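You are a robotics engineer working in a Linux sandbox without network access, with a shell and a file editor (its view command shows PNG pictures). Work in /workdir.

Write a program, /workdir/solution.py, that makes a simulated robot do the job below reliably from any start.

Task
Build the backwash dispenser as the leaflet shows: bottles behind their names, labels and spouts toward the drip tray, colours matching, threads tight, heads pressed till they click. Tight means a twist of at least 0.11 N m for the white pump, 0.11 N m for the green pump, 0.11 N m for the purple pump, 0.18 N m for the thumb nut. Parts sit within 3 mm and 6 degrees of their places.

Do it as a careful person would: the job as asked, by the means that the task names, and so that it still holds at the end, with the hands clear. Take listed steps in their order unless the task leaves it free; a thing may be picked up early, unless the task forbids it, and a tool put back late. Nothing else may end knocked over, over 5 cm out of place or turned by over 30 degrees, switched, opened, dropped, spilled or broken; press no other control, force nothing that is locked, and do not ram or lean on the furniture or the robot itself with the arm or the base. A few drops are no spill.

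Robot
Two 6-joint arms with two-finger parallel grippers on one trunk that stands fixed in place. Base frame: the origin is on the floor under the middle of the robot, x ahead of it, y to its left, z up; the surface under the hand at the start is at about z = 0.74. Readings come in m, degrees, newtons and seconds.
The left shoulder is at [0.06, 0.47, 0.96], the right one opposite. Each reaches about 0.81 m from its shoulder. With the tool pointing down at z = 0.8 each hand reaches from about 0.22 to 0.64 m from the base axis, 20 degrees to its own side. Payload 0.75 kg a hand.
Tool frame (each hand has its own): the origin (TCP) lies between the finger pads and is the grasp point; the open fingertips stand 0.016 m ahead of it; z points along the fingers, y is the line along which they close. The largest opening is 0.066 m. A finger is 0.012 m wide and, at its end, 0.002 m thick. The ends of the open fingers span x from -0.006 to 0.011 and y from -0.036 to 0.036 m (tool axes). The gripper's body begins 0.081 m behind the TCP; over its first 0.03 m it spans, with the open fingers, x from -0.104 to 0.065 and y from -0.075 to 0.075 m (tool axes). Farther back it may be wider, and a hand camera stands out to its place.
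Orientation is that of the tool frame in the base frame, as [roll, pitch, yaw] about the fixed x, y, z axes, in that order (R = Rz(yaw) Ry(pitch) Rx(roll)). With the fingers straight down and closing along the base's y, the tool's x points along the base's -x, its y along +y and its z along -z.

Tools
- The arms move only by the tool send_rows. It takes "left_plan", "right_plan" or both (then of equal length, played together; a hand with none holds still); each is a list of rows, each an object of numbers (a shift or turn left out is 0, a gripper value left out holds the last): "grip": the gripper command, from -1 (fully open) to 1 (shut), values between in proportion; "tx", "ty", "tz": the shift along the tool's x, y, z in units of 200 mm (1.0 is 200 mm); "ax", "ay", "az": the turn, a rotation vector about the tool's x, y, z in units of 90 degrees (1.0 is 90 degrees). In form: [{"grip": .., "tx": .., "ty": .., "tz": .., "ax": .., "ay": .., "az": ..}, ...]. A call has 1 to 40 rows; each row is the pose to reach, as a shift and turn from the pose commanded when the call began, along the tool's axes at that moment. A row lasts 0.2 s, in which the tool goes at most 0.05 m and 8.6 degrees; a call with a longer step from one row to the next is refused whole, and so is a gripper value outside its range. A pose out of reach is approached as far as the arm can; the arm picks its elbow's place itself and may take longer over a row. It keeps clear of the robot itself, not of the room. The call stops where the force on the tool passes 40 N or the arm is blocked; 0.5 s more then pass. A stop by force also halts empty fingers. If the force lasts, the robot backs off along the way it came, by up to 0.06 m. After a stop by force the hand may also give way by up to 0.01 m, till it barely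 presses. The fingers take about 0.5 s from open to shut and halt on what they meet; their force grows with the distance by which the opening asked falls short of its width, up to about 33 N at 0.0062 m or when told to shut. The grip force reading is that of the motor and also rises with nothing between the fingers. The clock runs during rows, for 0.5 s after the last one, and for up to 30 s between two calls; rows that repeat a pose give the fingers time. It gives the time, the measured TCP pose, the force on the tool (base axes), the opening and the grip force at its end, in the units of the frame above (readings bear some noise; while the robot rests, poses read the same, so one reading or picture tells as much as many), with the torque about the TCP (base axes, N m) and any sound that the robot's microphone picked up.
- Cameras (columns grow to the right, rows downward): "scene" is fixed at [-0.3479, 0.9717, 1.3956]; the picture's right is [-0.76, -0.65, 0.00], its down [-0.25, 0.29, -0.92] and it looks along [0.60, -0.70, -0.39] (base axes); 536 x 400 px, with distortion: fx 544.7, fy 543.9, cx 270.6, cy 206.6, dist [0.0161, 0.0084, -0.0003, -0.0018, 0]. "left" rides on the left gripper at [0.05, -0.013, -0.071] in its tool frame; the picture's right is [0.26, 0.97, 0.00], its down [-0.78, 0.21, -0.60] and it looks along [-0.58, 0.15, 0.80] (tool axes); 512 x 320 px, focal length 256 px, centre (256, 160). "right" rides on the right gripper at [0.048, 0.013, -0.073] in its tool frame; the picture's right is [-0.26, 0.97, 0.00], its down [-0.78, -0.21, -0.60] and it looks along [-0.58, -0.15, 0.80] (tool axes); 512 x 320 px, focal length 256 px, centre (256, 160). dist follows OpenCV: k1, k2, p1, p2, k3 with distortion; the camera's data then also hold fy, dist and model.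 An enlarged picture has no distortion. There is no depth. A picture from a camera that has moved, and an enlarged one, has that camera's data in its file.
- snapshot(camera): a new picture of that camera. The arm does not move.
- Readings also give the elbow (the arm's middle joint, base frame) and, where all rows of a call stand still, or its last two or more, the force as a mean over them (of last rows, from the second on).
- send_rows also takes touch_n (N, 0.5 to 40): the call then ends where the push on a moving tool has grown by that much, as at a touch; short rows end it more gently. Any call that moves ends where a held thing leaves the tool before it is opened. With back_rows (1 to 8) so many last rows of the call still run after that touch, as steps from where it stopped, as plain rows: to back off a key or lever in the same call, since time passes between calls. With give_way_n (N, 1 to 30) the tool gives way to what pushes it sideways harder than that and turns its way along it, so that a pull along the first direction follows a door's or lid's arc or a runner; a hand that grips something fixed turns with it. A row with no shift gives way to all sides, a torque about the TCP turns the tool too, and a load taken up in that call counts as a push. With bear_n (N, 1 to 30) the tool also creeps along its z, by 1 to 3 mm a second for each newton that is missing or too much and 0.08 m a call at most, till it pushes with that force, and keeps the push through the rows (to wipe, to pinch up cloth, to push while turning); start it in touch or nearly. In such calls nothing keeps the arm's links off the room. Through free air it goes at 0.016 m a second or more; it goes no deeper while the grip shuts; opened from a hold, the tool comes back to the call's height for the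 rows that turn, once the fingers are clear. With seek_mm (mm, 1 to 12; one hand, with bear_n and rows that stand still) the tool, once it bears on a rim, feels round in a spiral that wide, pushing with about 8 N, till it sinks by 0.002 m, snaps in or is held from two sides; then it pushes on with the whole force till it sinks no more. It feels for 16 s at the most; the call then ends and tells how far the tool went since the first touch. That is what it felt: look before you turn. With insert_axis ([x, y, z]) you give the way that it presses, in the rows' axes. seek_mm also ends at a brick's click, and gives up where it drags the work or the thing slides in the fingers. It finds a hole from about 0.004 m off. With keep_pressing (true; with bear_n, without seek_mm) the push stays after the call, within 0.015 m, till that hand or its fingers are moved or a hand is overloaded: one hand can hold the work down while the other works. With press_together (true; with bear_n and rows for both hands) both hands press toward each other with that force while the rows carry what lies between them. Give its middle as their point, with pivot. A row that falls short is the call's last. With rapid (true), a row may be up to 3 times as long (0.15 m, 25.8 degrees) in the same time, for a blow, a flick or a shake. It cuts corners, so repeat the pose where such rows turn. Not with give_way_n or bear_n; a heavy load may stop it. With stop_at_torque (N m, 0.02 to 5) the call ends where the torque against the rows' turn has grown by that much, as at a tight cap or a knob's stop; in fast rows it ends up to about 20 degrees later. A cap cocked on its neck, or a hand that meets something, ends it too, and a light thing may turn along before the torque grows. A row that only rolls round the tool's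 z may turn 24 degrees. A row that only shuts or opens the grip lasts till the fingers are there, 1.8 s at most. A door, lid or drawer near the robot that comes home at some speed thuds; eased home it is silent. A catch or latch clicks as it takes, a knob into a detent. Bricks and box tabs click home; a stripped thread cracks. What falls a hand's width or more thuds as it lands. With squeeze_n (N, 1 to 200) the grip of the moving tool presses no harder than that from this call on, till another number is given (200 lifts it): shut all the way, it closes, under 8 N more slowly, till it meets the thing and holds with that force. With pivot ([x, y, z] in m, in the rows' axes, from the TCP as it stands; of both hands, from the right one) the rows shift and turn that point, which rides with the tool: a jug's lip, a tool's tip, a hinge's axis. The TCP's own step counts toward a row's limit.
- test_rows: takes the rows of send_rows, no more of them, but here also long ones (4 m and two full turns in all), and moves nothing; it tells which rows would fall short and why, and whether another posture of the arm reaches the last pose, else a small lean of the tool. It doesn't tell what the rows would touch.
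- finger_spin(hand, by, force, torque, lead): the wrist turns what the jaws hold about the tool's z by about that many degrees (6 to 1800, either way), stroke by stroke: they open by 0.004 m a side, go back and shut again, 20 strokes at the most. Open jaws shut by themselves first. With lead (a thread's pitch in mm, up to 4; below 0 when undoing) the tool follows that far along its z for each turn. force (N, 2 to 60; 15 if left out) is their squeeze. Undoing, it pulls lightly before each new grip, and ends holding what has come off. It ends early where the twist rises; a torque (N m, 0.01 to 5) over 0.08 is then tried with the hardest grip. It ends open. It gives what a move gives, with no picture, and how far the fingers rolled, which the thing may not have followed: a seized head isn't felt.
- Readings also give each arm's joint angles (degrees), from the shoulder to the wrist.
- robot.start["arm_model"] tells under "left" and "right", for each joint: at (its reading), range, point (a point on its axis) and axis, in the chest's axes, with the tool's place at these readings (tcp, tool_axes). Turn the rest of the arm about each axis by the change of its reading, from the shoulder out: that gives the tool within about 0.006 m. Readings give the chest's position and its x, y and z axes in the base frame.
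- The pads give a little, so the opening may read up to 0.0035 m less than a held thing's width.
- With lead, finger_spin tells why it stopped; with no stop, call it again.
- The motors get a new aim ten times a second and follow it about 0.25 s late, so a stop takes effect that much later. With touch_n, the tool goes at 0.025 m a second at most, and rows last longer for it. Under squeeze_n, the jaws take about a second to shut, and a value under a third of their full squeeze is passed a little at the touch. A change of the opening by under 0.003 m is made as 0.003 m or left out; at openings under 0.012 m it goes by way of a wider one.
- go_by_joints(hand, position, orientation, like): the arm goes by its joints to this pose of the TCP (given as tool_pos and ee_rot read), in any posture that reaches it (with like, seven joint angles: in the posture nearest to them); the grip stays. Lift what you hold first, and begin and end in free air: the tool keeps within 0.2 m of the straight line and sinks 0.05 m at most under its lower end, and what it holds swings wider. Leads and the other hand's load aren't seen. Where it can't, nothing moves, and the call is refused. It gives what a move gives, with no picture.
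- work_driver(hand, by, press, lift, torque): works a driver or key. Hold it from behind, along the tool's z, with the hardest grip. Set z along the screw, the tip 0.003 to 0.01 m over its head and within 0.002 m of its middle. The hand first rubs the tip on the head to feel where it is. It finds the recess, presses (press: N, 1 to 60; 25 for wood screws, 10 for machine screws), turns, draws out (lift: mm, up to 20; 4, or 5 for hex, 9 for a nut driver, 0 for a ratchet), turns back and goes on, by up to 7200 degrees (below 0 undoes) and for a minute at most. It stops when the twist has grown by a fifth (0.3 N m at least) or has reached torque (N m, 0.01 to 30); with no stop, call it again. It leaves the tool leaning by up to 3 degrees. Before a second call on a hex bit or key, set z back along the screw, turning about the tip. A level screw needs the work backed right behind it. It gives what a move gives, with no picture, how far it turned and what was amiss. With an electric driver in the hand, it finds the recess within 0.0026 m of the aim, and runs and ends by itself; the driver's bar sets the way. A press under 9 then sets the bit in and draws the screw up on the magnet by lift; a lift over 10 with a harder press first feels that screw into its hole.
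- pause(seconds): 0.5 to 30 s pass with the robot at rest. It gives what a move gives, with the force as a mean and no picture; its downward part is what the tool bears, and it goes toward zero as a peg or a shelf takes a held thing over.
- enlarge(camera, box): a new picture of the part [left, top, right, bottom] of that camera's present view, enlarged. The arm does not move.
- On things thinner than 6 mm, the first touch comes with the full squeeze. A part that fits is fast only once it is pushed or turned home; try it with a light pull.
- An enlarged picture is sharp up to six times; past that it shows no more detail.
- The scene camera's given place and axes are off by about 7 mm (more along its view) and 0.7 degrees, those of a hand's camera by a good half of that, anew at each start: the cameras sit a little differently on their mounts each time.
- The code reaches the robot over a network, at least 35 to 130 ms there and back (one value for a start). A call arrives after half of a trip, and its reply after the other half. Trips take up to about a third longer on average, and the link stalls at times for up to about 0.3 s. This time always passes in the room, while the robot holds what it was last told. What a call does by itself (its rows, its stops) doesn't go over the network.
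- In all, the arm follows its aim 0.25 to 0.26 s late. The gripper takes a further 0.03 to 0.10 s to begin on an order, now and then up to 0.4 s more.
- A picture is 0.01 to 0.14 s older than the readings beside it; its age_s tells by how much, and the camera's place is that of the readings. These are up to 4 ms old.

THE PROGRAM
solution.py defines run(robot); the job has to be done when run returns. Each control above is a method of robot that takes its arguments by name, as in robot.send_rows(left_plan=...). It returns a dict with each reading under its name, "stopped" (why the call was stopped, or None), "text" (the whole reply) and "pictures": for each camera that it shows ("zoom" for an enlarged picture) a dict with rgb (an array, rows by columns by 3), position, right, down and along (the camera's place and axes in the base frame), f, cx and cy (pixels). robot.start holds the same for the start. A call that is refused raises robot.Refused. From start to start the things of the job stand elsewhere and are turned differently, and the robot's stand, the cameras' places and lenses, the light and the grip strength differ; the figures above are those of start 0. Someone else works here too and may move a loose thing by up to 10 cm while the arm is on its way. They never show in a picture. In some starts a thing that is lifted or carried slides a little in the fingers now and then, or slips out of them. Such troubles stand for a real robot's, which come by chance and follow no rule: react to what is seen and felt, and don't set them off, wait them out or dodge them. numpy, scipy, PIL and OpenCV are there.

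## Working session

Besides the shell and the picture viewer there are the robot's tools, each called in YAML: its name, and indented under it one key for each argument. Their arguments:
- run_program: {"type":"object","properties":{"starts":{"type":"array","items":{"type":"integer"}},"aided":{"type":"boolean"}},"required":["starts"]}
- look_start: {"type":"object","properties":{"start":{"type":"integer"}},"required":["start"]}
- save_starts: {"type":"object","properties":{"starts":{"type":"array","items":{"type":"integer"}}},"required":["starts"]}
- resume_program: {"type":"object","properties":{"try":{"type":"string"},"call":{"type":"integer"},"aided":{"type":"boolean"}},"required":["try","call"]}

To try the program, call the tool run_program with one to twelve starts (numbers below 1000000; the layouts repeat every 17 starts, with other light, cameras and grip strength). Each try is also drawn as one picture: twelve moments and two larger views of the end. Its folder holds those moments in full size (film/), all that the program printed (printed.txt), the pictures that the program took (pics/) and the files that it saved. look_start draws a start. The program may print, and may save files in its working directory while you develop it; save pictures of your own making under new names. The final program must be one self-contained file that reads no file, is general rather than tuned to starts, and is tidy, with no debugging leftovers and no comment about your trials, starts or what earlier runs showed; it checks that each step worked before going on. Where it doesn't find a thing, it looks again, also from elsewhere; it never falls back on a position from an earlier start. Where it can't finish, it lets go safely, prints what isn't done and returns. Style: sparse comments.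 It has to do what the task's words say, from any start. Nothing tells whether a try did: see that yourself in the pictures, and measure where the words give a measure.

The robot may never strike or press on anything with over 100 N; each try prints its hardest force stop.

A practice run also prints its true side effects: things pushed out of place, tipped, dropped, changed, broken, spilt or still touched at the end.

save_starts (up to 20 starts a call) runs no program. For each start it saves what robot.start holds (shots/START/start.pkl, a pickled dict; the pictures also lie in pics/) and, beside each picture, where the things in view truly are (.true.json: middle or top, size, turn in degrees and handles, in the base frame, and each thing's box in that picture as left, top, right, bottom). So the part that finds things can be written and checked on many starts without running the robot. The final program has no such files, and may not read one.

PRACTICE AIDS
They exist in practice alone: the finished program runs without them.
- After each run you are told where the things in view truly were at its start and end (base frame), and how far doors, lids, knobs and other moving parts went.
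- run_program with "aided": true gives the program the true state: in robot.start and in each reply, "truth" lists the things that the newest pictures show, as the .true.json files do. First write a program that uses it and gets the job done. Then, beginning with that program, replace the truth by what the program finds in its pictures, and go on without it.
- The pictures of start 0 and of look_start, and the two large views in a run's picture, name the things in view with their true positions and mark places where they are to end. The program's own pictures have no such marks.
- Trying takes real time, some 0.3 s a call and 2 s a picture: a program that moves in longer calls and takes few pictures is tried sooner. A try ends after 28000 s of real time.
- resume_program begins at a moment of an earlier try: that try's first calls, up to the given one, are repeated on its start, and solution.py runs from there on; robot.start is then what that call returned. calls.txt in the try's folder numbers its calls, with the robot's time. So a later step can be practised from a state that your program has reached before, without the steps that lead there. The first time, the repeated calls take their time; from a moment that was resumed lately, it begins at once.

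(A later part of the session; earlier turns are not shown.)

```bash
cd /workdir && wc -l src/*.py exp/*.py tools/* && cat tools/build.sh
```

```text
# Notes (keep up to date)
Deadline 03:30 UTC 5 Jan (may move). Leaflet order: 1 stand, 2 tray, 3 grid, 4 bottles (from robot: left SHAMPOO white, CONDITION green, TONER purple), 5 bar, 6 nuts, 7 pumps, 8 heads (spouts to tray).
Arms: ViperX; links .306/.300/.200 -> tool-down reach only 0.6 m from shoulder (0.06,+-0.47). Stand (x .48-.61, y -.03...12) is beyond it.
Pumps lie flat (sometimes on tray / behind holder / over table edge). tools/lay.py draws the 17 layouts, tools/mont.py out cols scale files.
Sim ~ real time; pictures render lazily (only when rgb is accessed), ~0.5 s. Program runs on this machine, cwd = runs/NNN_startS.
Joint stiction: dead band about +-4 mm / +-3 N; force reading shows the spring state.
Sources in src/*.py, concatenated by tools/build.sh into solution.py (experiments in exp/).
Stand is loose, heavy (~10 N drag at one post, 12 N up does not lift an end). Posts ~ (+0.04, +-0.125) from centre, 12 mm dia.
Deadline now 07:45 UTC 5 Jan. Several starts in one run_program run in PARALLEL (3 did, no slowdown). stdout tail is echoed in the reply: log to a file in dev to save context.
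runs/005_start{2,5,9}/p*.pkl = close-up pictures (dict rgb,position,right,down,along,f,cx,cy,truth,read) for measuring geometry. src/base0.py = throw-away experiment lib (fk/ik verified).
   122 src/a_math.py
   167 src/b_shape.py
   101 src/base0.py
   180 src/c_models.py
   276 src/d_fit.py
   294 src/e_arm.py
   267 src/f_plan.py
   166 src/g_world.py
   264 src/h_find.py
   164 src/i_hands.py
   179 src/j_clear.py
   119 src/k_job.py
    92 exp/dev.py
    20 exp/e1.py
     7 exp/e10.py
    31 exp/e11.py
     7 exp/e12.py
    17 exp/e13.py
    15 exp/e14.py
    14 exp/e15.py
    42 exp/e2.py
    18 exp/e3.py
    33 exp/e4.py
    31 exp/e5.py
    21 exp/e6.py
    17 exp/e7.py
    20 exp/e8.py
    10 exp/e9.py
    35 exp/spies.py
    15 tools/best.py
     6 tools/build.sh
     9 tools/common.py
    43 tools/data.py
    12 tools/ed.py
    13 tools/fake.py
  2335 tools/hands.pkl
    32 tools/lay.py
    15 tools/mont.py
     3 tools/o.sh
     2 tools/par.pkl
    11 tools/plot.py
    11 tools/pm.py
    73 tools/pmodels.py
    29 tools/shapefit.py
    13 tools/top.py
     6 tools/v.py
     7 tools/vdata.py
   571 tools/views.pkl
    22 tools/viz.py
    12 tools/w.py
  5969 total
#!/bin/bash
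# build.sh            -> final solution.py
# build.sh x.py ...   -> sources + dev harness + experiment files
cd /workdir
if [ $# = 0 ]; then cat src/[a-z]_*.py > solution.py; else cat src/[a-z]_*.py exp/dev.py "$@" > solution.py; fi
python -c "import ast;ast.parse(open('solution.py').read())" && wc -l solution.py
```

```bash
cd /workdir && cat src/a_math.py src/e_arm.py
```

```text
"""Builds the backwash dispenser with two arms, guided by the hand cameras."""
import functools
import itertools

import cv2
import numpy as np
from scipy import ndimage
from scipy.optimize import least_squares
from scipy.spatial import ConvexHull
from scipy.spatial.transform import Rotation

MM = 0.001
DEG = np.pi / 180
TABLE = 0.74
EX, EY, EZ = np.eye(3)


# ---------------------------------------------------------------- poses

def rot(v):
    return cv2.Rodrigues(np.asarray(v, float))[0]


def rvec(R):
    v = np.array([R[2, 1] - R[1, 2], R[0, 2] - R[2, 0], R[1, 0] - R[0, 1]]) / 2
    s, c = np.sqrt(v @ v), (R[0, 0] + R[1, 1] + R[2, 2] - 1) / 2
    if s < 1e-6:
        return v if c > 0 else Rotation.from_matrix(R[:3, :3]).as_rotvec()
    return v * np.arctan2(s, c) / s


def norm(v):
    return np.linalg.norm(v, axis=-1)


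def unit(v):
    v = np.asarray(v, float)
    return v / (norm(v)[..., None] + 1e-12)


def frame(R=None, p=(0, 0, 0)):
    T = np.eye(4)
    if R is not None:
        T[:3, :3] = R[:3, :3]
    T[:3, 3] = p
    return T


def shift(x=0.0, y=0.0, z=0.0):
    return frame(None, (x, y, z))


def turn(axis, degrees):
    return frame(rot(np.asarray(axis, float) * degrees * DEG))


def flat(x, y, z, yaw):
    return frame(turn(EZ, yaw), (x, y, z))


def inv(T):
    return frame(T[:3, :3].T, -T[:3, :3].T @ T[:3, 3])


def apply(T, X):
    return np.asarray(X, float) @ T[:3, :3].T + T[:3, 3]


def twist(T):
    return np.r_[T[:3, 3], rvec(T)]


def untwist(d):
    return frame(rot(d[3:]), d[:3])


def wrap(a, period=360):
    return (a + period / 2) % period - period / 2


def heading(v):
    return np.arctan2(v[1], v[0]) / DEG


def yaw_of(T):
    return heading(T[:2, 0])


def angle(a, b):
    return np.arccos(np.clip(unit(a) @ unit(b), -1, 1)) / DEG


def align(a, b):
    """The smallest rotation that takes direction a to b."""
    axis = np.cross(a, b)
    if norm(axis) < 1e-9:
        axis = np.cross(a, EX if abs(unit(a)[0]) < 0.9 else EY)
    return turn(unit(axis), angle(a, b))


def about(point, T):
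    return shift(*point) @ T @ shift(*-np.asarray(point))


def between(A, B, s):
    R = A[:3, :3] @ rot(s * rvec(A[:3, :3].T @ B[:3, :3]))
    return frame(R, A[:3, 3] + s * (B[:3, 3] - A[:3, 3]))


def margins(mm, degrees):
    return np.r_[np.ones(3) * mm * MM, np.ones(3) * degrees * DEG]


def spread(mm, degrees):
    """A pose covariance from standard deviations."""
    return np.diag(margins(mm, degrees) ** 2)


def reframe(T):
    """Maps a small motion given in the axes of T to the axes that T is given in."""
    return np.kron(np.eye(2), T[:3, :3])



# ---------------------------------------------------------------- arms

UPPER, ELBOW_SET, FOREARM, HAND = 0.3, 0.06, 0.3, 0.2
FLANGE = np.array([[0, 0, 1.0], [0, 1, 0], [-1, 0, 0]])
DOWN = frame(np.diag([-1.0, 1, -1]))
PLAY = np.array([0.3, 0.7, 0.33, 0.07, 0.13, 0.22])     # degrees by which friction holds each joint back
STIFF = np.array([200, 220, 200, 200, 200, 20]) * DEG ** 2      # J per square degree
WIDEST = 66


class Trouble(Exception):
    pass


class Slipped(Trouble):
    pass


def pointing(azimuth, tilt, roll=0.0):
    return turn(EZ, azimuth) @ turn(EY, -tilt) @ DOWN @ turn(EZ, roll)


def strain(Q):
    """How awkward postures are; infinite where the arm should not go."""
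    waist, shoulder, elbow, roll, bend, spin = np.moveaxis(Q, -1, 0)
    ok = ((abs(waist) < 85) & (shoulder > -50) & (shoulder < 67) & (elbow > 33) & (elbow < 150)
          & (abs(roll) < 171) & (bend > 9) & (bend < 122) & (abs(spin) < 171))
    excess = [(shoulder - 55) / 7, (62 - elbow) / 14, (elbow - 130) / 12, (abs(roll) - 140) / 16,
              (30 - bend) / 9, (bend - 105) / 9, (abs(spin) - 145) / 13]
    return np.where(ok, (np.maximum(excess, 0) ** 2).sum(0), np.inf)


class Arm:
    def __init__(self, link, name):
        self.link, self.name, self.side = link, name, 1 if name == 'left' else -1
        self.shoulder = np.array([0.06, 0.47 * self.side, 0]) + link.reading['chest position']
        self.errors = np.zeros(9)
        self.fix = np.zeros(6)
        self.hand = Node(np.eye(4))
        self.fingers, self.pinch = Node(np.eye(4), self.hand), Node(np.eye(4), self.hand)
        self.held, self.width, self.casts, self.astray = None, 0, [], False
        self.update()
        start = link.robot.start['pictures'][name]
        axes = Rotation.from_matrix(np.c_[start['right'], start['down'], start['along']]).as_matrix()
        self.camera = Node(inv(self.read) @ frame(axes, start['position']), self.hand)
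        self.body = Node(np.eye(4), self.hand, hand_shape(None, self.side), self.camera)
        self.command = self.read
        self.bias, self.taut = np.zeros(6), np.zeros(6)
        self.map_view(Picture(start, self.camera))

    def __repr__(self):
        return self.name

    @property
    def load(self):
        return self.pinch.rel @ self.held.rel

    def fk(self, q):
        A = turn(EZ, q[0]) @ turn(EY, q[1])
        F = shift(*self.shoulder) @ A @ shift(ELBOW_SET, 0, UPPER) @ turn(EY, q[2] - 90) @ shift(FOREARM)
        return F @ turn(EX, q[3]) @ turn(EY, q[4]) @ turn(EX, q[5]) @ frame(FLANGE, (HAND, 0, 0))

    def ik(self, T):
        w = T[..., :3, 3] - HAND * T[..., :3, 2] - self.shoulder
        upper, d = np.hypot(UPPER, ELBOW_SET), norm(w)
        waist, rise = np.arctan2(w[..., 1], w[..., 0]), np.arcsin(w[..., 2] / d)
        lift = np.arccos(np.clip((upper ** 2 + d * d - FOREARM ** 2) / (2 * upper * d), -1, 1))
        pitch = np.arccos(np.clip((FOREARM ** 2 + d * d - upper ** 2) / (2 * FOREARM * d), -1, 1)) - rise
        shoulder = np.arctan2(UPPER, ELBOW_SET) - rise - lift
        x, y, z = np.moveaxis(T[..., :3, :3] @ FLANGE.T, (-2, -1), (0, 1))
        x, y = x * np.cos(waist) + y * np.sin(waist), y * np.cos(waist) - x * np.sin(waist)
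        x, z = x * np.cos(pitch) - z * np.sin(pitch), z * np.cos(pitch) + x * np.sin(pitch)
        return np.stack([waist, shoulder, pitch - shoulder + np.pi / 2, np.arctan2(y[0], -z[0]),
                         np.arccos(np.clip(x[0], -1, 1)), np.arctan2(x[1], x[2])], -1) / DEG

    def offsets(self, q, errors=None):
        """How far the joints truly are from their readings."""
        e = self.errors if errors is None else errors
        a = np.moveaxis(q, -1, 0) * DEG
        pitch = a[1] + a[2] - np.pi / 2
        droop = np.cos(pitch) * np.cos(a[4]) * np.cos(a[3]) - np.sin(pitch) * np.sin(a[4])
        return e[:6] + np.stack([0 * pitch, e[6] * (np.sin(a[1] + 0.2) - 0.6), e[7] * (np.cos(pitch) - 0.85),
                                 -e[8] * np.cos(pitch) * np.sin(a[4]) * np.sin(a[3]), e[8] * droop, 0 * pitch], -1)

    def pose(self, q):
        T = self.fk(q + self.offsets(q))
        return frame(rot(self.fix[3:]) @ T[:3, :3], T[:3, 3] + self.fix[:3])

    def joints(self, T):
        """The joint readings at which the hand truly is at T."""
        T = np.array(T)
        T[..., :3, :3] = rot(-self.fix[3:]) @ T[..., :3, :3]
        T[..., :3, 3] -= self.fix[:3]
        q = self.ik(T)
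        return q - self.offsets(q - self.offsets(q))

    def model(self):
        return self.fk(self.q + self.offsets(self.q))

    def trust_sight(self):
        T, M = self.hand.rel, self.model()
        self.fix = np.r_[T[:3, 3] - M[:3, 3], rvec(T[:3, :3] @ M[:3, :3].T)]

    def trust_joints(self):
        self.fix = np.zeros(6)
        self.update()

    def update(self):
        def get(key):
            return np.array(self.link.reading[f'{self.name}_{key}'], float)
        self.read = frame(Rotation.from_euler('xyz', get('ee_rot'), degrees=True).as_matrix(), get('tool_pos'))
        self.q = self.ik(self.read)
        self.flipped = get('joint angles')[5] < 0
        self.gap, self.force, self.torque = get('finger_gap') / MM, get('contact_force'), get('wrist_torque')
        self.hand.rel = self.pose(self.q)
        self.fingers.shape = finger_shape(round(float(self.gap)), 0.8)

    def send(self, poses, gap=None, **options):
        """Plays commanded poses; gives the reason if the robot stopped short."""
        for i in range(0, len(poses), 40):
            rows = [dict(zip(('tx', 'ty', 'tz', 'ax', 'ay', 'az'),
                             (twist(inv(self.command) @ T) / np.repeat([0.2, np.pi / 2], 3)).round(7).tolist()))
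                    for T in poses[i:i + 40]]
            if gap is not None:
                rows[0]['grip'] = float(np.clip(1 - 2 * gap / WIDEST, -1, 1))
            reply = self.link.call('send_rows', **{self.name + '_plan': rows}, **options)
            stopped = reply['stopped']
            self.command = self.read if stopped else poses[i:i + 40][-1]
            if stopped:
                self.taut = np.zeros(6)
            elif 'out of reach' in reply['text']:
                stopped, self.astray, self.command = 'out of reach', True, self.fk(self.q + self.bias + self.taut * PLAY)
            if self.held and gap is None and self.gap < self.width - 4:
                raise Slipped(f'the {self.held} slipped out')
            if stopped:
                return stopped

    def grip(self, gap, squeeze=200, rows=1):
        self.send([self.command] * rows, gap, squeeze_n=squeeze)

    def follow(self, way, speed=1.0, free=True, rest=0, **options):
        """Goes through joint readings, leading each joint by what friction and weight take off it."""
        aims, last = [self.ik(self.command)], self.q
        learning = min(0.4 + np.abs(way[-1] - last).max() / 15, 1)
        for q in way:
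            self.taut = np.clip(self.taut + (q - last) / 0.12, -1, 1)
            aims.append(q + self.bias + self.taut * PLAY)
            last = q
        aims = np.array(aims)
        s = np.linspace(0, len(way), 4 * len(way) + int(np.abs(np.diff(aims, axis=0)).sum() / 3) + 1)

        def at(s):
            return [self.fk(q) for q in np.array([np.interp(s, range(len(aims)), a) for a in aims.T]).T]
        fine = at(s)
        steps = np.array([twist(inv(A) @ B) for A, B in zip(fine, fine[1:])])
        time = np.r_[0, np.cumsum(np.maximum(norm(steps[:, :3]) / 0.04, norm(steps[:, 3:]) / (7.5 * DEG)))]
        n = int(time[-1] / speed) + 1
        pace = np.r_[0.35, 0.7, np.ones(n - 2), 0.7, 0.35] if n > 3 else np.ones(n)
        poses = at(np.interp(np.cumsum(pace) / pace.sum() * time[-1], time, s))
        stopped = self.send(poses[:-1] + [fine[-1]] * (1 + rest), **options)
        if free and not stopped:
            self.bias += learning * (np.clip(aims[-1] - self.q - self.taut * PLAY, -4, 4) - self.bias)
        return stopped

    def relax(self):
        """Takes the strain off whatever the hand holds."""
        self.taut = np.zeros(6)
        self.follow([self.q], 0.3, free=False)

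    def line(self, A, B):
        d = twist(inv(A) @ B)
        n = int(max(norm(d[:3]) / 0.008, norm(d[3:]) / (4 * DEG))) + 1
        return self.joints([between(A, B, s) for s in np.arange(1, n + 1) / n])

    def slide(self, T, speed=0.25, **options):
        way = self.line(self.hand.T, T)
        if np.abs(np.diff(np.vstack([self.q, way]), axis=0)).max() > 45 or way[:, 2].min() < 20:
            raise Trouble(f'the {self.name} arm cannot get there')
        return self.follow(way, speed, **options)

    def miss(self, T, point):
        """What takes the hand to T: the shift of a point of it and a turn, in the room's axes."""
        H = self.hand.T
        return np.r_[apply(T, point) - apply(H, point), rvec(T[:3, :3] @ H[:3, :3].T)]

    def jacobian(self, point):
        return np.array([self.miss(self.pose(self.q + 0.01 * d), point) / 0.01 for d in np.eye(6)]).T

    def edge(self, T, scale, point):
        """One short step toward T that spares joints which would first have to take up their play."""
        miss, J, best = self.miss(T, point) / scale, self.jacobian(point) / scale[:, None], None
        for use in itertools.product((0, 1), repeat=3):
            use = np.r_[use, 1, 1, 1]
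            A = J * use
            step = np.linalg.solve(A.T @ A + 0.02 * np.eye(6), A.T @ miss)
            doubt = use * (0.05 + 0.15 * PLAY * (1 - self.taut * np.sign(step)))
            cost = ((miss - A @ step) ** 2).sum() + ((J * doubt) ** 2).sum()
            if best is None or cost < best[0]:
                best = cost, step
        return self.follow([self.q + best[1]])

    def settle(self, T, scale, point=(0, 0, 0), tries=5):
        for _ in range(tries):
            if np.abs(self.miss(T, point) / scale).max() < 1 or self.edge(T, scale, point):
                break
        return np.abs(self.miss(T, point) / scale).max() < 1

    def sink(self, T, scale, point, step=3 * MM, patience=4):
        """Lowers the hand to T in short steps, keeping it right over T; tells whether nothing held it up."""
        lowest, stalled, bias = np.inf, 0, self.bias.copy()
        while stalled <= patience:
            miss = self.miss(T, point)
            height = -miss[2]
            if height < 0.8 * MM:
                return True
            stalled += 1
            if height < lowest - 0.3 * step:
                lowest, stalled, bias = height, 0, self.bias.copy()
            down = step if np.abs(miss / scale)[:2].max() < 1.5 else 0.4 * step
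            if self.edge(shift(z=max(height - down, -MM)) @ T, scale, point):
                break
        self.bias = bias
        return False

    def wiggle(self, T, point, force, radius=0.0, yaw=0.0, rows=36):
        """Presses straight down while the hand spirals round the upright through T, and comes back to it."""
        J, scale, miss = self.jacobian(point), margins(0.3, (1.5, 1.5, 0.2)), self.miss(T, point) * (1, 1, 0, 1, 1, 1)
        steer = np.linalg.pinv(J / scale[:, None] * (1, 0, 1, 1, 1, 1), 1e-3) / scale
        poses, last = [], self.q
        for k in range(1, rows + 1):
            reach = radius * MM * np.interp(k / rows, (0, 0.85, 1), (0.2, 1, 0))
            d = reach * np.cos(0.7 * k), reach * np.sin(0.7 * k), 0, 0, 0, yaw * DEG * np.sin(k * 4 * np.pi / rows)
            q = self.q + steer @ (miss + d) - J[2] * force * min(k / 3, 1) / STIFF
            self.taut, last = np.clip(self.taut + (q - last) / 0.12, -1, 1), q
            poses.append(self.fk(q + self.bias + self.taut * PLAY))
        return self.send(poses)

    def reset(self, q):
        """Goes by the joints to a known command, with the wrist bent the usual way."""
        T = self.fk(q)
        like = np.insert(q * (-self.side, 1, 1, -self.side, 1, -self.side), 2, 0)
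        self.link.call('go_by_joints', hand=self.name, position=T[:3, 3].tolist(), like=like.tolist(),
                       orientation=Rotation.from_matrix(T[:3, :3]).as_euler('xyz', degrees=True).tolist())
        self.command, self.taut, self.bias, self.astray = T, np.zeros(6), q - self.q, False

    def map_view(self, wide):
        u = np.mgrid[4:wide.size[0]:8, 4:wide.size[1]:8].transpose(1, 2, 0)
        X = self.camera.p + 0.3 * wide.rays(u.reshape(-1, 2))
        free = ~hidden(self.camera.p, X, [self.fingers], grow=1.5 * MM).reshape(u.shape[:2])
        self.view = free & wide.inside(u, 10), wide.f / 8, wide.centre / 8

    def sees(self, c):
        """Whether points, given in the camera's axes, show in the picture past the open fingers."""
        free, f, centre = self.view
        u = np.clip(c[..., :2] / np.maximum(c[..., 2:], 1e-4) * f + centre, 0, np.array(free.shape) - 1).astype(int)
        return free[u[..., 0], u[..., 1]]

    def picture(self, box=None):
        if box is not None:
            reply = self.link.call('enlarge', camera=self.name, box=[int(v) for v in box])
            return Picture(reply['pictures']['zoom'], self.camera)
        wide = Picture(self.link.call('snapshot', camera=self.name)['pictures'][self.name], self.camera)
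        if self.casts:
            wide.classify(np.median(self.casts, axis=0))
        return wide

    def enlarge(self, wide, X, most=4.0):
        """A closer picture of the points X, in a list; none if they fill the wide one."""
        u = np.clip(wide.project(X), 0, wide.size)
        share = max((np.ptp(u, axis=0) / wide.size).max() + 0.06, 1 / most)
        if share > 0.75:
            return []
        half = share * wide.size / 2
        middle = np.clip((u.min(0) + u.max(0)) / 2, half, wide.size - half)
        return [self.picture([*middle - half, *middle + half])]


class Link:
    def __init__(self, robot):
        self.robot, self.reading, self.heard = robot, dict(robot.start), ''
        self.arms = [Arm(self, 'left'), Arm(self, 'right')]

    def call(self, name, **arguments):
        try:
            reply = getattr(self.robot, name)(**arguments)
        except self.robot.Refused as refusal:
            raise Trouble(f'{name} was refused: {refusal}')
        self.reading.update({key: value for key, value in reply.items() if key != 'pictures'})
        self.heard += str(reply.get('sound') or '')
        for arm in self.arms:
            arm.update()
        return reply
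```

```bash
cd /workdir && cat src/b_shape.py src/c_models.py
```

```text
# ---------------------------------------------------------------- shapes

OWN, WHITE, GREEN, PURPLE, BRASS, WOOD, AMBER, DARK, BARE = 0, 1, 2, 4, 8, 16, 32, 64, 128
TINTS = dict(white=WHITE, green=GREEN, purple=PURPLE)


class Shape:
    """Convex solids (to hide and to hit), edges (to fit) and coloured spots (to recognise), given in mm.

    An edge has an outer side, a rounding radius and a polarity (1: brighter outside).
    """

    def __init__(self):
        self.hulls, self.rows, self.spots, self.tints = [], [], np.zeros((0, 3)), np.zeros(0, int)

    def paint(self, tint, x, y, z):
        X = np.array(list(itertools.product(*map(np.atleast_1d, (x, y, z))))) * MM
        self.spots, self.tints = np.r_[self.spots, X], np.r_[self.tints, [tint] * len(X)]

    def hull(self, points):
        self.hulls.append(np.array(points, float) * MM)

    def box(self, x, y, z):
        self.hull(list(itertools.product(x, y, z)))

    def rod(self, a, b, ra, rb=None, outline=1.0, pol=0):
        rb = ra if rb is None else rb
        a, b = np.array(a, float), np.array(b, float)
        t = np.arange(12) * np.pi / 6
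        rim = apply(align(EZ, b - a), np.c_[np.cos(t), np.sin(t), 0 * t])
        self.hull(np.r_[a + ra * rim, b + rb * rim])
        for side in (1, -1) if outline else ():
            self.edge(a, b, (0, 0, 0), (side * ra, side * rb), pol, outline)

    def drum(self, z0, z1, r0, r1=None, at=(0, 0), **kw):
        self.rod((*at, z0), (*at, z1), r0, r1, **kw)

    def curve(self, points, tangents, out, radius, pol, weight):
        n = len(points)
        one = np.ones((n, 1))
        self.rows.append(np.c_[points * MM, unit(tangents) * one, out * one, radius * MM * np.ones(n),
                               pol * one, weight * one, np.arange(n) - n // 2, len(self.rows) * one])

    def count(self, length):
        return max(2, int(length + 0.5))

    def edge(self, a, b, out, radius=0.0, pol=0, weight=1.0):
        a, b = np.array(a, float), np.array(b, float)
        n = self.count(norm(b - a))
        s = (np.arange(n) + 0.5) / n
        self.curve(a + s[:, None] * (b - a), b - a, np.array(out), np.interp(s, (0, 1), np.ones(2) * radius),
                   pol, weight)

    def ring(self, z, r, at=(0, 0), up=0.0, radius=0.0, pol=0, weight=1.0):
        n = self.count(2 * np.pi * r)
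        t = np.arange(n) * 2 * np.pi / n
        out = np.c_[np.cos(t), np.sin(t), 0 * t]
        self.curve((r - radius) * out + (*at, z - radius * np.sign(up)), np.cross(EZ, out), out + up * EZ,
                   radius, pol, weight)

    def rect(self, x, y, z, up=0.0, radius=0.0, pol=0, weight=1.0, trim=0.5):
        z = z - radius * np.sign(up)
        for i, s in enumerate((-1, 1)):
            u, v = x[i] - s * radius, y[i] - s * radius
            self.edge((u, y[0] + trim, z), (u, y[1] - trim, z), (s, 0, up), radius, pol, weight)
            self.edge((x[0] + trim, v, z), (x[1] - trim, v, z), (0, s, up), radius, pol, weight)

    def uprights(self, x, y, z, radius=0.0, pol=0, weight=1.0):
        for (u, a), (v, b) in itertools.product(zip(x, (-1, 1)), zip(y, (-1, 1))):
            u, v = u - a * radius, v - b * radius
            self.edge((u, v, z[0]), (u, v, z[1]), (a, b, 0), radius, pol, weight)

    def block(self, x, y, z, radius=0.0, pol=0, weight=1.0, foot=0.5):
        self.box(x, y, z)
        self.rect(x, y, z[1], 1, radius, pol, weight, radius + 0.5)
        self.uprights(x, y, (z[0] + radius, z[1] - radius), radius, pol, weight)
        if foot:
            self.rect(x, y, z[0], -1, radius, pol, weight * foot, radius + 0.5)

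    def walls(self, x, y, z, thick, bevel=0.0):
        X, Y = (x[0] - thick, x[1] + thick), (y[0] - thick, y[1] + thick)
        heights = (z[0], z[1] - bevel, *z)
        for i in (0, 1):
            self.hull([(u, v, w) for v in Y for u, w in zip((x[i], x[i], X[i], X[i]), heights)])
            self.hull([(u, v, w) for u in X for v, w in zip((y[i], y[i], Y[i], Y[i]), heights)])
        return X, Y

    def done(self):
        planes = [np.unique(ConvexHull(h).equations.round(6), axis=0) for h in self.hulls]
        self.planes = np.vstack(planes).astype(np.float32)
        self.starts = np.cumsum([0] + [len(p) for p in planes[:-1]])
        self.corners = np.vstack(self.hulls)
        self.lo, self.hi = self.corners.min(0), self.corners.max(0)
        self.middle = (self.lo + self.hi) / 2
        self.radius = norm(self.corners - self.middle).max()
        self.edges = np.vstack(self.rows) if self.rows else np.zeros((0, 14))
        return self

    def points(self):
        step, out = np.clip(self.radius / 12, 4 * MM, 20 * MM), []
        for hull in self.hulls:
            X = []
            for a, b, c in hull[ConvexHull(hull).simplices]:
                n = int(2 * norm(np.array([a - b, b - c, c - a])).max() / step) + 1
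                i, j = np.tril_indices(n + 1)
                X.append(a + np.outer(i / n, b - a) + np.outer(j / n, c - b))
            X = np.vstack(X)
            X = X[np.argsort(-norm((X - hull.mean(0)) / np.ptp(hull, axis=0)))]
            out.append(X[np.unique(np.round(X / step), axis=0, return_index=True)[1]])
        return np.vstack(out)

    def distance(self, X):
        """A lower bound on each point's distance to the shape; negative inside."""
        d = X.astype(np.float32) @ self.planes[:, :3].T + self.planes[:, 3]
        return np.maximum.reduceat(d, self.starts, axis=1).min(1)

    def hides(self, eye, X, grow):
        """Whether the shape, grown by some length, lies between the eye and each point."""
        a = self.planes[:, :3] @ eye.astype(np.float32) + self.planes[:, 3] - np.float32(grow)
        b = (X - eye).astype(np.float32) @ self.planes[:, :3].T + np.float32(1e-12)
        t = -a / b
        enter = np.maximum.reduceat(np.where(b < 0, t, 0), self.starts, axis=1)
        leave = np.minimum.reduceat(np.where(b > 0, t, 1), self.starts, axis=1)
        return (np.maximum(enter, 0) < np.minimum(leave, 1)).any(1)


def pm(half, middle=0.0):
    return middle - half, middle + half


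class Node:
    """A pose relative to a parent, with a shape if it is a body."""

    def __init__(self, rel, parent=None, shape=None, eye=None):
        self.rel, self.parent, self.shape, self.colour = rel, parent, shape, None
        self.eye = eye      # a camera that the body carries, and hides nothing from

    @property
    def T(self):
        return self.rel if self.parent is None else self.parent.T @ self.rel

    @T.setter
    def T(self, T):
        self.rel = T if self.parent is None else inv(self.parent.T) @ T

    @property
    def p(self):
        return self.T[:3, 3]

    @property
    def middle(self):
        return apply(self.T, self.shape.middle)

    @property
    def tints(self):
        return np.where(self.shape.tints == OWN, TINTS.get(self.colour, 0), self.shape.tints)

    def attach(self, parent):
        T = self.T
        self.parent = parent
        self.T = T

    def chain(self):
        return [self] + (self.parent.chain() if self.parent else [])



# ---------------------------------------------------------------- the parts and the hand (mm)
# The stand's x points away from the robot, its y to the left. Labels and spouts face -x.

PLATE, ROW, PITCH, POST, TRAY_X = 12.0, 36.0, 70.0, 128.0, -24.0
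BAR_Z, STUD_TOP, NECK_TOP = 108.0, 128.0, 136.0


def built(build, *args):
    s = Shape()
    build(s, *args)
    return s.done()


def stand_shape(s):
    s.block(pm(75.85), pm(145.7), (3.7, PLATE), 1.1, pol=1)
    pockets = [(TRAY_X, 0, 23.8, 106.8, 18.3)]
    for y in (-PITCH, 0, PITCH):
        s.rect((-72.3, -55.65), pm(31.4, y), 12.6, pol=-1)
        pockets.append((ROW, y, 27.65, 27.65, 21.2))
    for x, y, width, length, z in pockets:
        s.rect(pm(width, x), pm(length, y), z - 2.6, weight=0.25)
        s.rect(*s.walls(pm(width, x), pm(length, y), (PLATE, z), 2, 2.6), z, weight=0.25)
    for y in (-POST, POST):
        s.drum(PLATE, BAR_Z, 6.3, at=(ROW, y))
        s.ring(BAR_Z, 6.3, (ROW, y), 1)
        s.drum(BAR_Z, STUD_TOP - 1.5, 2.95, at=(ROW, y))
        s.ring(STUD_TOP, 2.6, (ROW, y), 1, 1.5)


def bottle_shape(s, label):
    s.paint(AMBER, (-14, 0, 14), (-14, 0, 14), 90)
    s.hull([(a * x, b * y, z) for a in (-1, 1) for b in (-1, 1) for w, z in ((26, 0), (26, 92), (22, 96))
            for x, y in ((w, w - 4), (w - 4, w))])
    s.uprights(pm(26.05), pm(26.05), (3, 92), 8.8)
    s.rect(pm(26), pm(26), 0, -1, 3.2, trim=6)
    s.rect(pm(26), pm(26), 94.2, 1, 3.2, trim=6)
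    s.drum(96, 124, 12.3)
    s.ring(124, 12.3, up=1)
    s.ring(124, 8.8, pol=1)
    for k, z in ((-1, 17.5), (1, 77.8)) if label else ():
        s.edge((-26, k * 18.3, 17.5), (-26, k * 18.3, 77.8), (0, k, 0), pol=-1)
        s.edge((-26, -18, z), (-26, 18, z), (0, 0, k), pol=-1)


def bar_shape(s):
    s.paint(WHITE, pm(11), (-138, -115, -95, -35, 35, 95, 115, 138), 7)
    s.block(pm(21), pm(144), (0, 8))
    for y, r in ((-PITCH, 13.3), (0, 13.3), (PITCH, 13.3), (-POST, 3.4), (POST, 3.4)):
        s.ring(8, r, (0, y))


def tray_shape(s):
    s.paint(DARK, pm(12), (-98, -75, -40, 0, 40, 75, 98), 9)
    s.box(pm(23), pm(105), (0, 2.5))
    s.walls(pm(20.5), pm(102.5), (0, 18), 2.5)
    s.rect(pm(23.2), pm(105.1), 18, 1, 2.4, trim=3)
    s.rect(pm(23.2), pm(105.1), 0, -1, 2.4, weight=0.4, trim=3)


def grid_shape(s):
    s.paint(DARK, 0, (-39, -31, 31, 39), 23)
    s.paint(WHITE | DARK, pm(10), (-95, -65, 0, 65, 95), 10)
    s.box(pm(19), pm(101), (0, 12))
    s.rect(pm(19), pm(101), 11.9, 1)
    for y in (-35, 35):
        s.block(pm(7.1), pm(12, y), (12, 30), 3, pol=1, weight=2, foot=0.3)
    for x in (-14, -7, 0, 7, 14):
        s.rect(pm(2, x), pm(98), 11.9, weight=0.15)


def nut_shape(s):
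    s.paint(BRASS, pm(6), pm(6), 11)
    s.drum(4.6, 16.5, 13.7)
    s.drum(0, 4.6, 8, outline=0)
    s.ring(17, 13.7, up=1, radius=1.5)
    s.ring(4.6, 13.7, up=-1, weight=0.7)
    s.ring(17, 3.1, weight=2)
    s.ring(0, 3.1, weight=2)
    s.ring(0, 8, up=-1)


def head_shape(s):
    s.paint(OWN, pm(5), pm(5), 12)
    s.paint(OWN, (-20, -26, -32, -37), 0, 15)
    s.drum(14, 19, 12.8)
    s.drum(0, 14, 10.9)
    s.ring(19, 12.8, up=1, radius=1.4)
    s.ring(14, 12.8, up=-1, weight=0.4)
    s.ring(0, 10.9, up=-1)
    s.rod((-12.5, 0, 15.1), (-39, 0, 15.1), 3.05)
    s.rod((-39, 0, 15.1), (-44.5, 0, 11.5), 3.05)


def pump_shape(s):
    s.paint(OWN, pm(7), pm(7), 11)
    s.paint(WHITE, 0, 0, (-15, -25, -55, -80))
    s.drum(0, 19, 16.7)
    s.ring(19.4, 16.7, up=1, radius=1.1)
    s.ring(0, 16.7, up=-1)
    s.drum(19.4, 29.3, 6.8)
    s.ring(29.3, 6.8, up=1)
    s.drum(29.3, 39.7, 4.1)
    s.ring(40.1, 4.1, up=1, radius=0.7)
    s.drum(-24, 0, 7.55)
    s.drum(-36, -24, 2.7, 7.55)
    s.drum(-98, -36, 2.7)
    s.ring(-99, 2.7, up=-1, radius=1.5)


def holder_shape(s):
    s.paint(WOOD, pm(11), pm(31), 109)
    s.paint(WOOD, 0, pm(91), (35, 80))
    s.block(pm(35), pm(95), (0, 9.3), weight=0.6)
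    s.block(pm(21.8), pm(94.3), (105.2, 113))
    for y in (pm(3.7, -90.6), pm(3.7, 90.6)):
        s.box(pm(21.8), y, (9.3, 105.2))
        s.uprights(pm(21.8), y, (9.3, 105.2))
    for y in (-62, 0, 62):
        s.ring(113, 8.3, (0, y))


def rest_shape(s):
    s.box(pm(8), pm(105), (0, 12))
    for y in (-99, 99):
        s.box(pm(30), pm(6, y), (0, 14))


def leaflet_shape(s):
    s.paint(WHITE, 8, (-190, -15, 20, 190), 14)
    s.hull([(x, y, z) for y in pm(210) for x, z in ((0, 0), (193, 0), (153, 265))])
    up = apply(turn(EY, -60), EX)
    for across, along, pol in ((pm(210), (0, 306), -1), ((-168, -35), (12, 79), 1)):
        for k, y, v in zip((-1, 1), across, along):
            s.edge(y * EY + along[0] * up, y * EY + along[1] * up, k * EY, pol=pol)
            s.edge(across[0] * EY + v * up, across[1] * EY + v * up, k * up, pol=pol)


@functools.lru_cache
def finger_shape(gap, grow=0.0):
    s = Shape()
    for k in (1, -1):
        def slab(x, y, z):
            return [(u + a, k * (gap / 2 + v + b), z) for u, a in zip(x, pm(grow)) for v, b in zip(y, pm(grow))]
        tip, root = slab((-0.7, 9.1), (0, 2.1), 15.6 + grow), slab((-20.9, 20.3), (5.6, 26.4), -40)
        s.hull(tip + root)
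        s.hull(root + slab((-28, 28), (5.6, 28), -50) + slab((-22, 22), (5.6, 26), -73))
        s.edge(tip[0], tip[2], (0, -k, 1), pol=1, weight=2)
        s.edge(tip[0], root[0], (-1, -k, 0), pol=1)
        s.edge(tip[3], root[3], (1, k, 0), pol=1)
    return s.done()


@functools.lru_cache
def hand_shape(gap, side):
    """The hand, with its body a little too large; without a gap, the body alone."""
    s = Shape()
    s.hulls = [] if gap is None else list(finger_shape(gap).hulls)
    s.box(pm(23), pm(77), (-103, -73))
    s.hull([(x, y, z) for y in pm(24) for x, z in ((-30, -150), (-30, -103), (-97, -84), (-107, -100), (-107, -140))])
    s.hull([(x, y, z) for y in pm(14, -14 * side) for x, z in ((20, -78), (51, -67), (67, -79), (57, -94), (20, -94))])
    s.box(pm(35), pm(36), (-235, -100))
    return s.done()


SHAPES = dict(stand=built(stand_shape), tray=built(tray_shape), grid=built(grid_shape), bar=built(bar_shape),
              bottle=built(bottle_shape, False), labelled=built(bottle_shape, True), nut=built(nut_shape),
              pump=built(pump_shape), head=built(head_shape), holder=built(holder_shape),
              names=built(Shape.box, (-72, -56), pm(102), (12, 12.6)), rest=built(rest_shape), leaflet=built(leaflet_shape))


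class Part(Node):
    def __init__(self, kind, T, colour=None):
        super().__init__(T, None, SHAPES[kind])
        self.kind, self.colour = kind, colour
        self.faces = {0, 1, 2, 3}       # where a bottle's label may be

    def __repr__(self):
        return f'{self.colour} {self.kind}' if self.colour else self.kind
```

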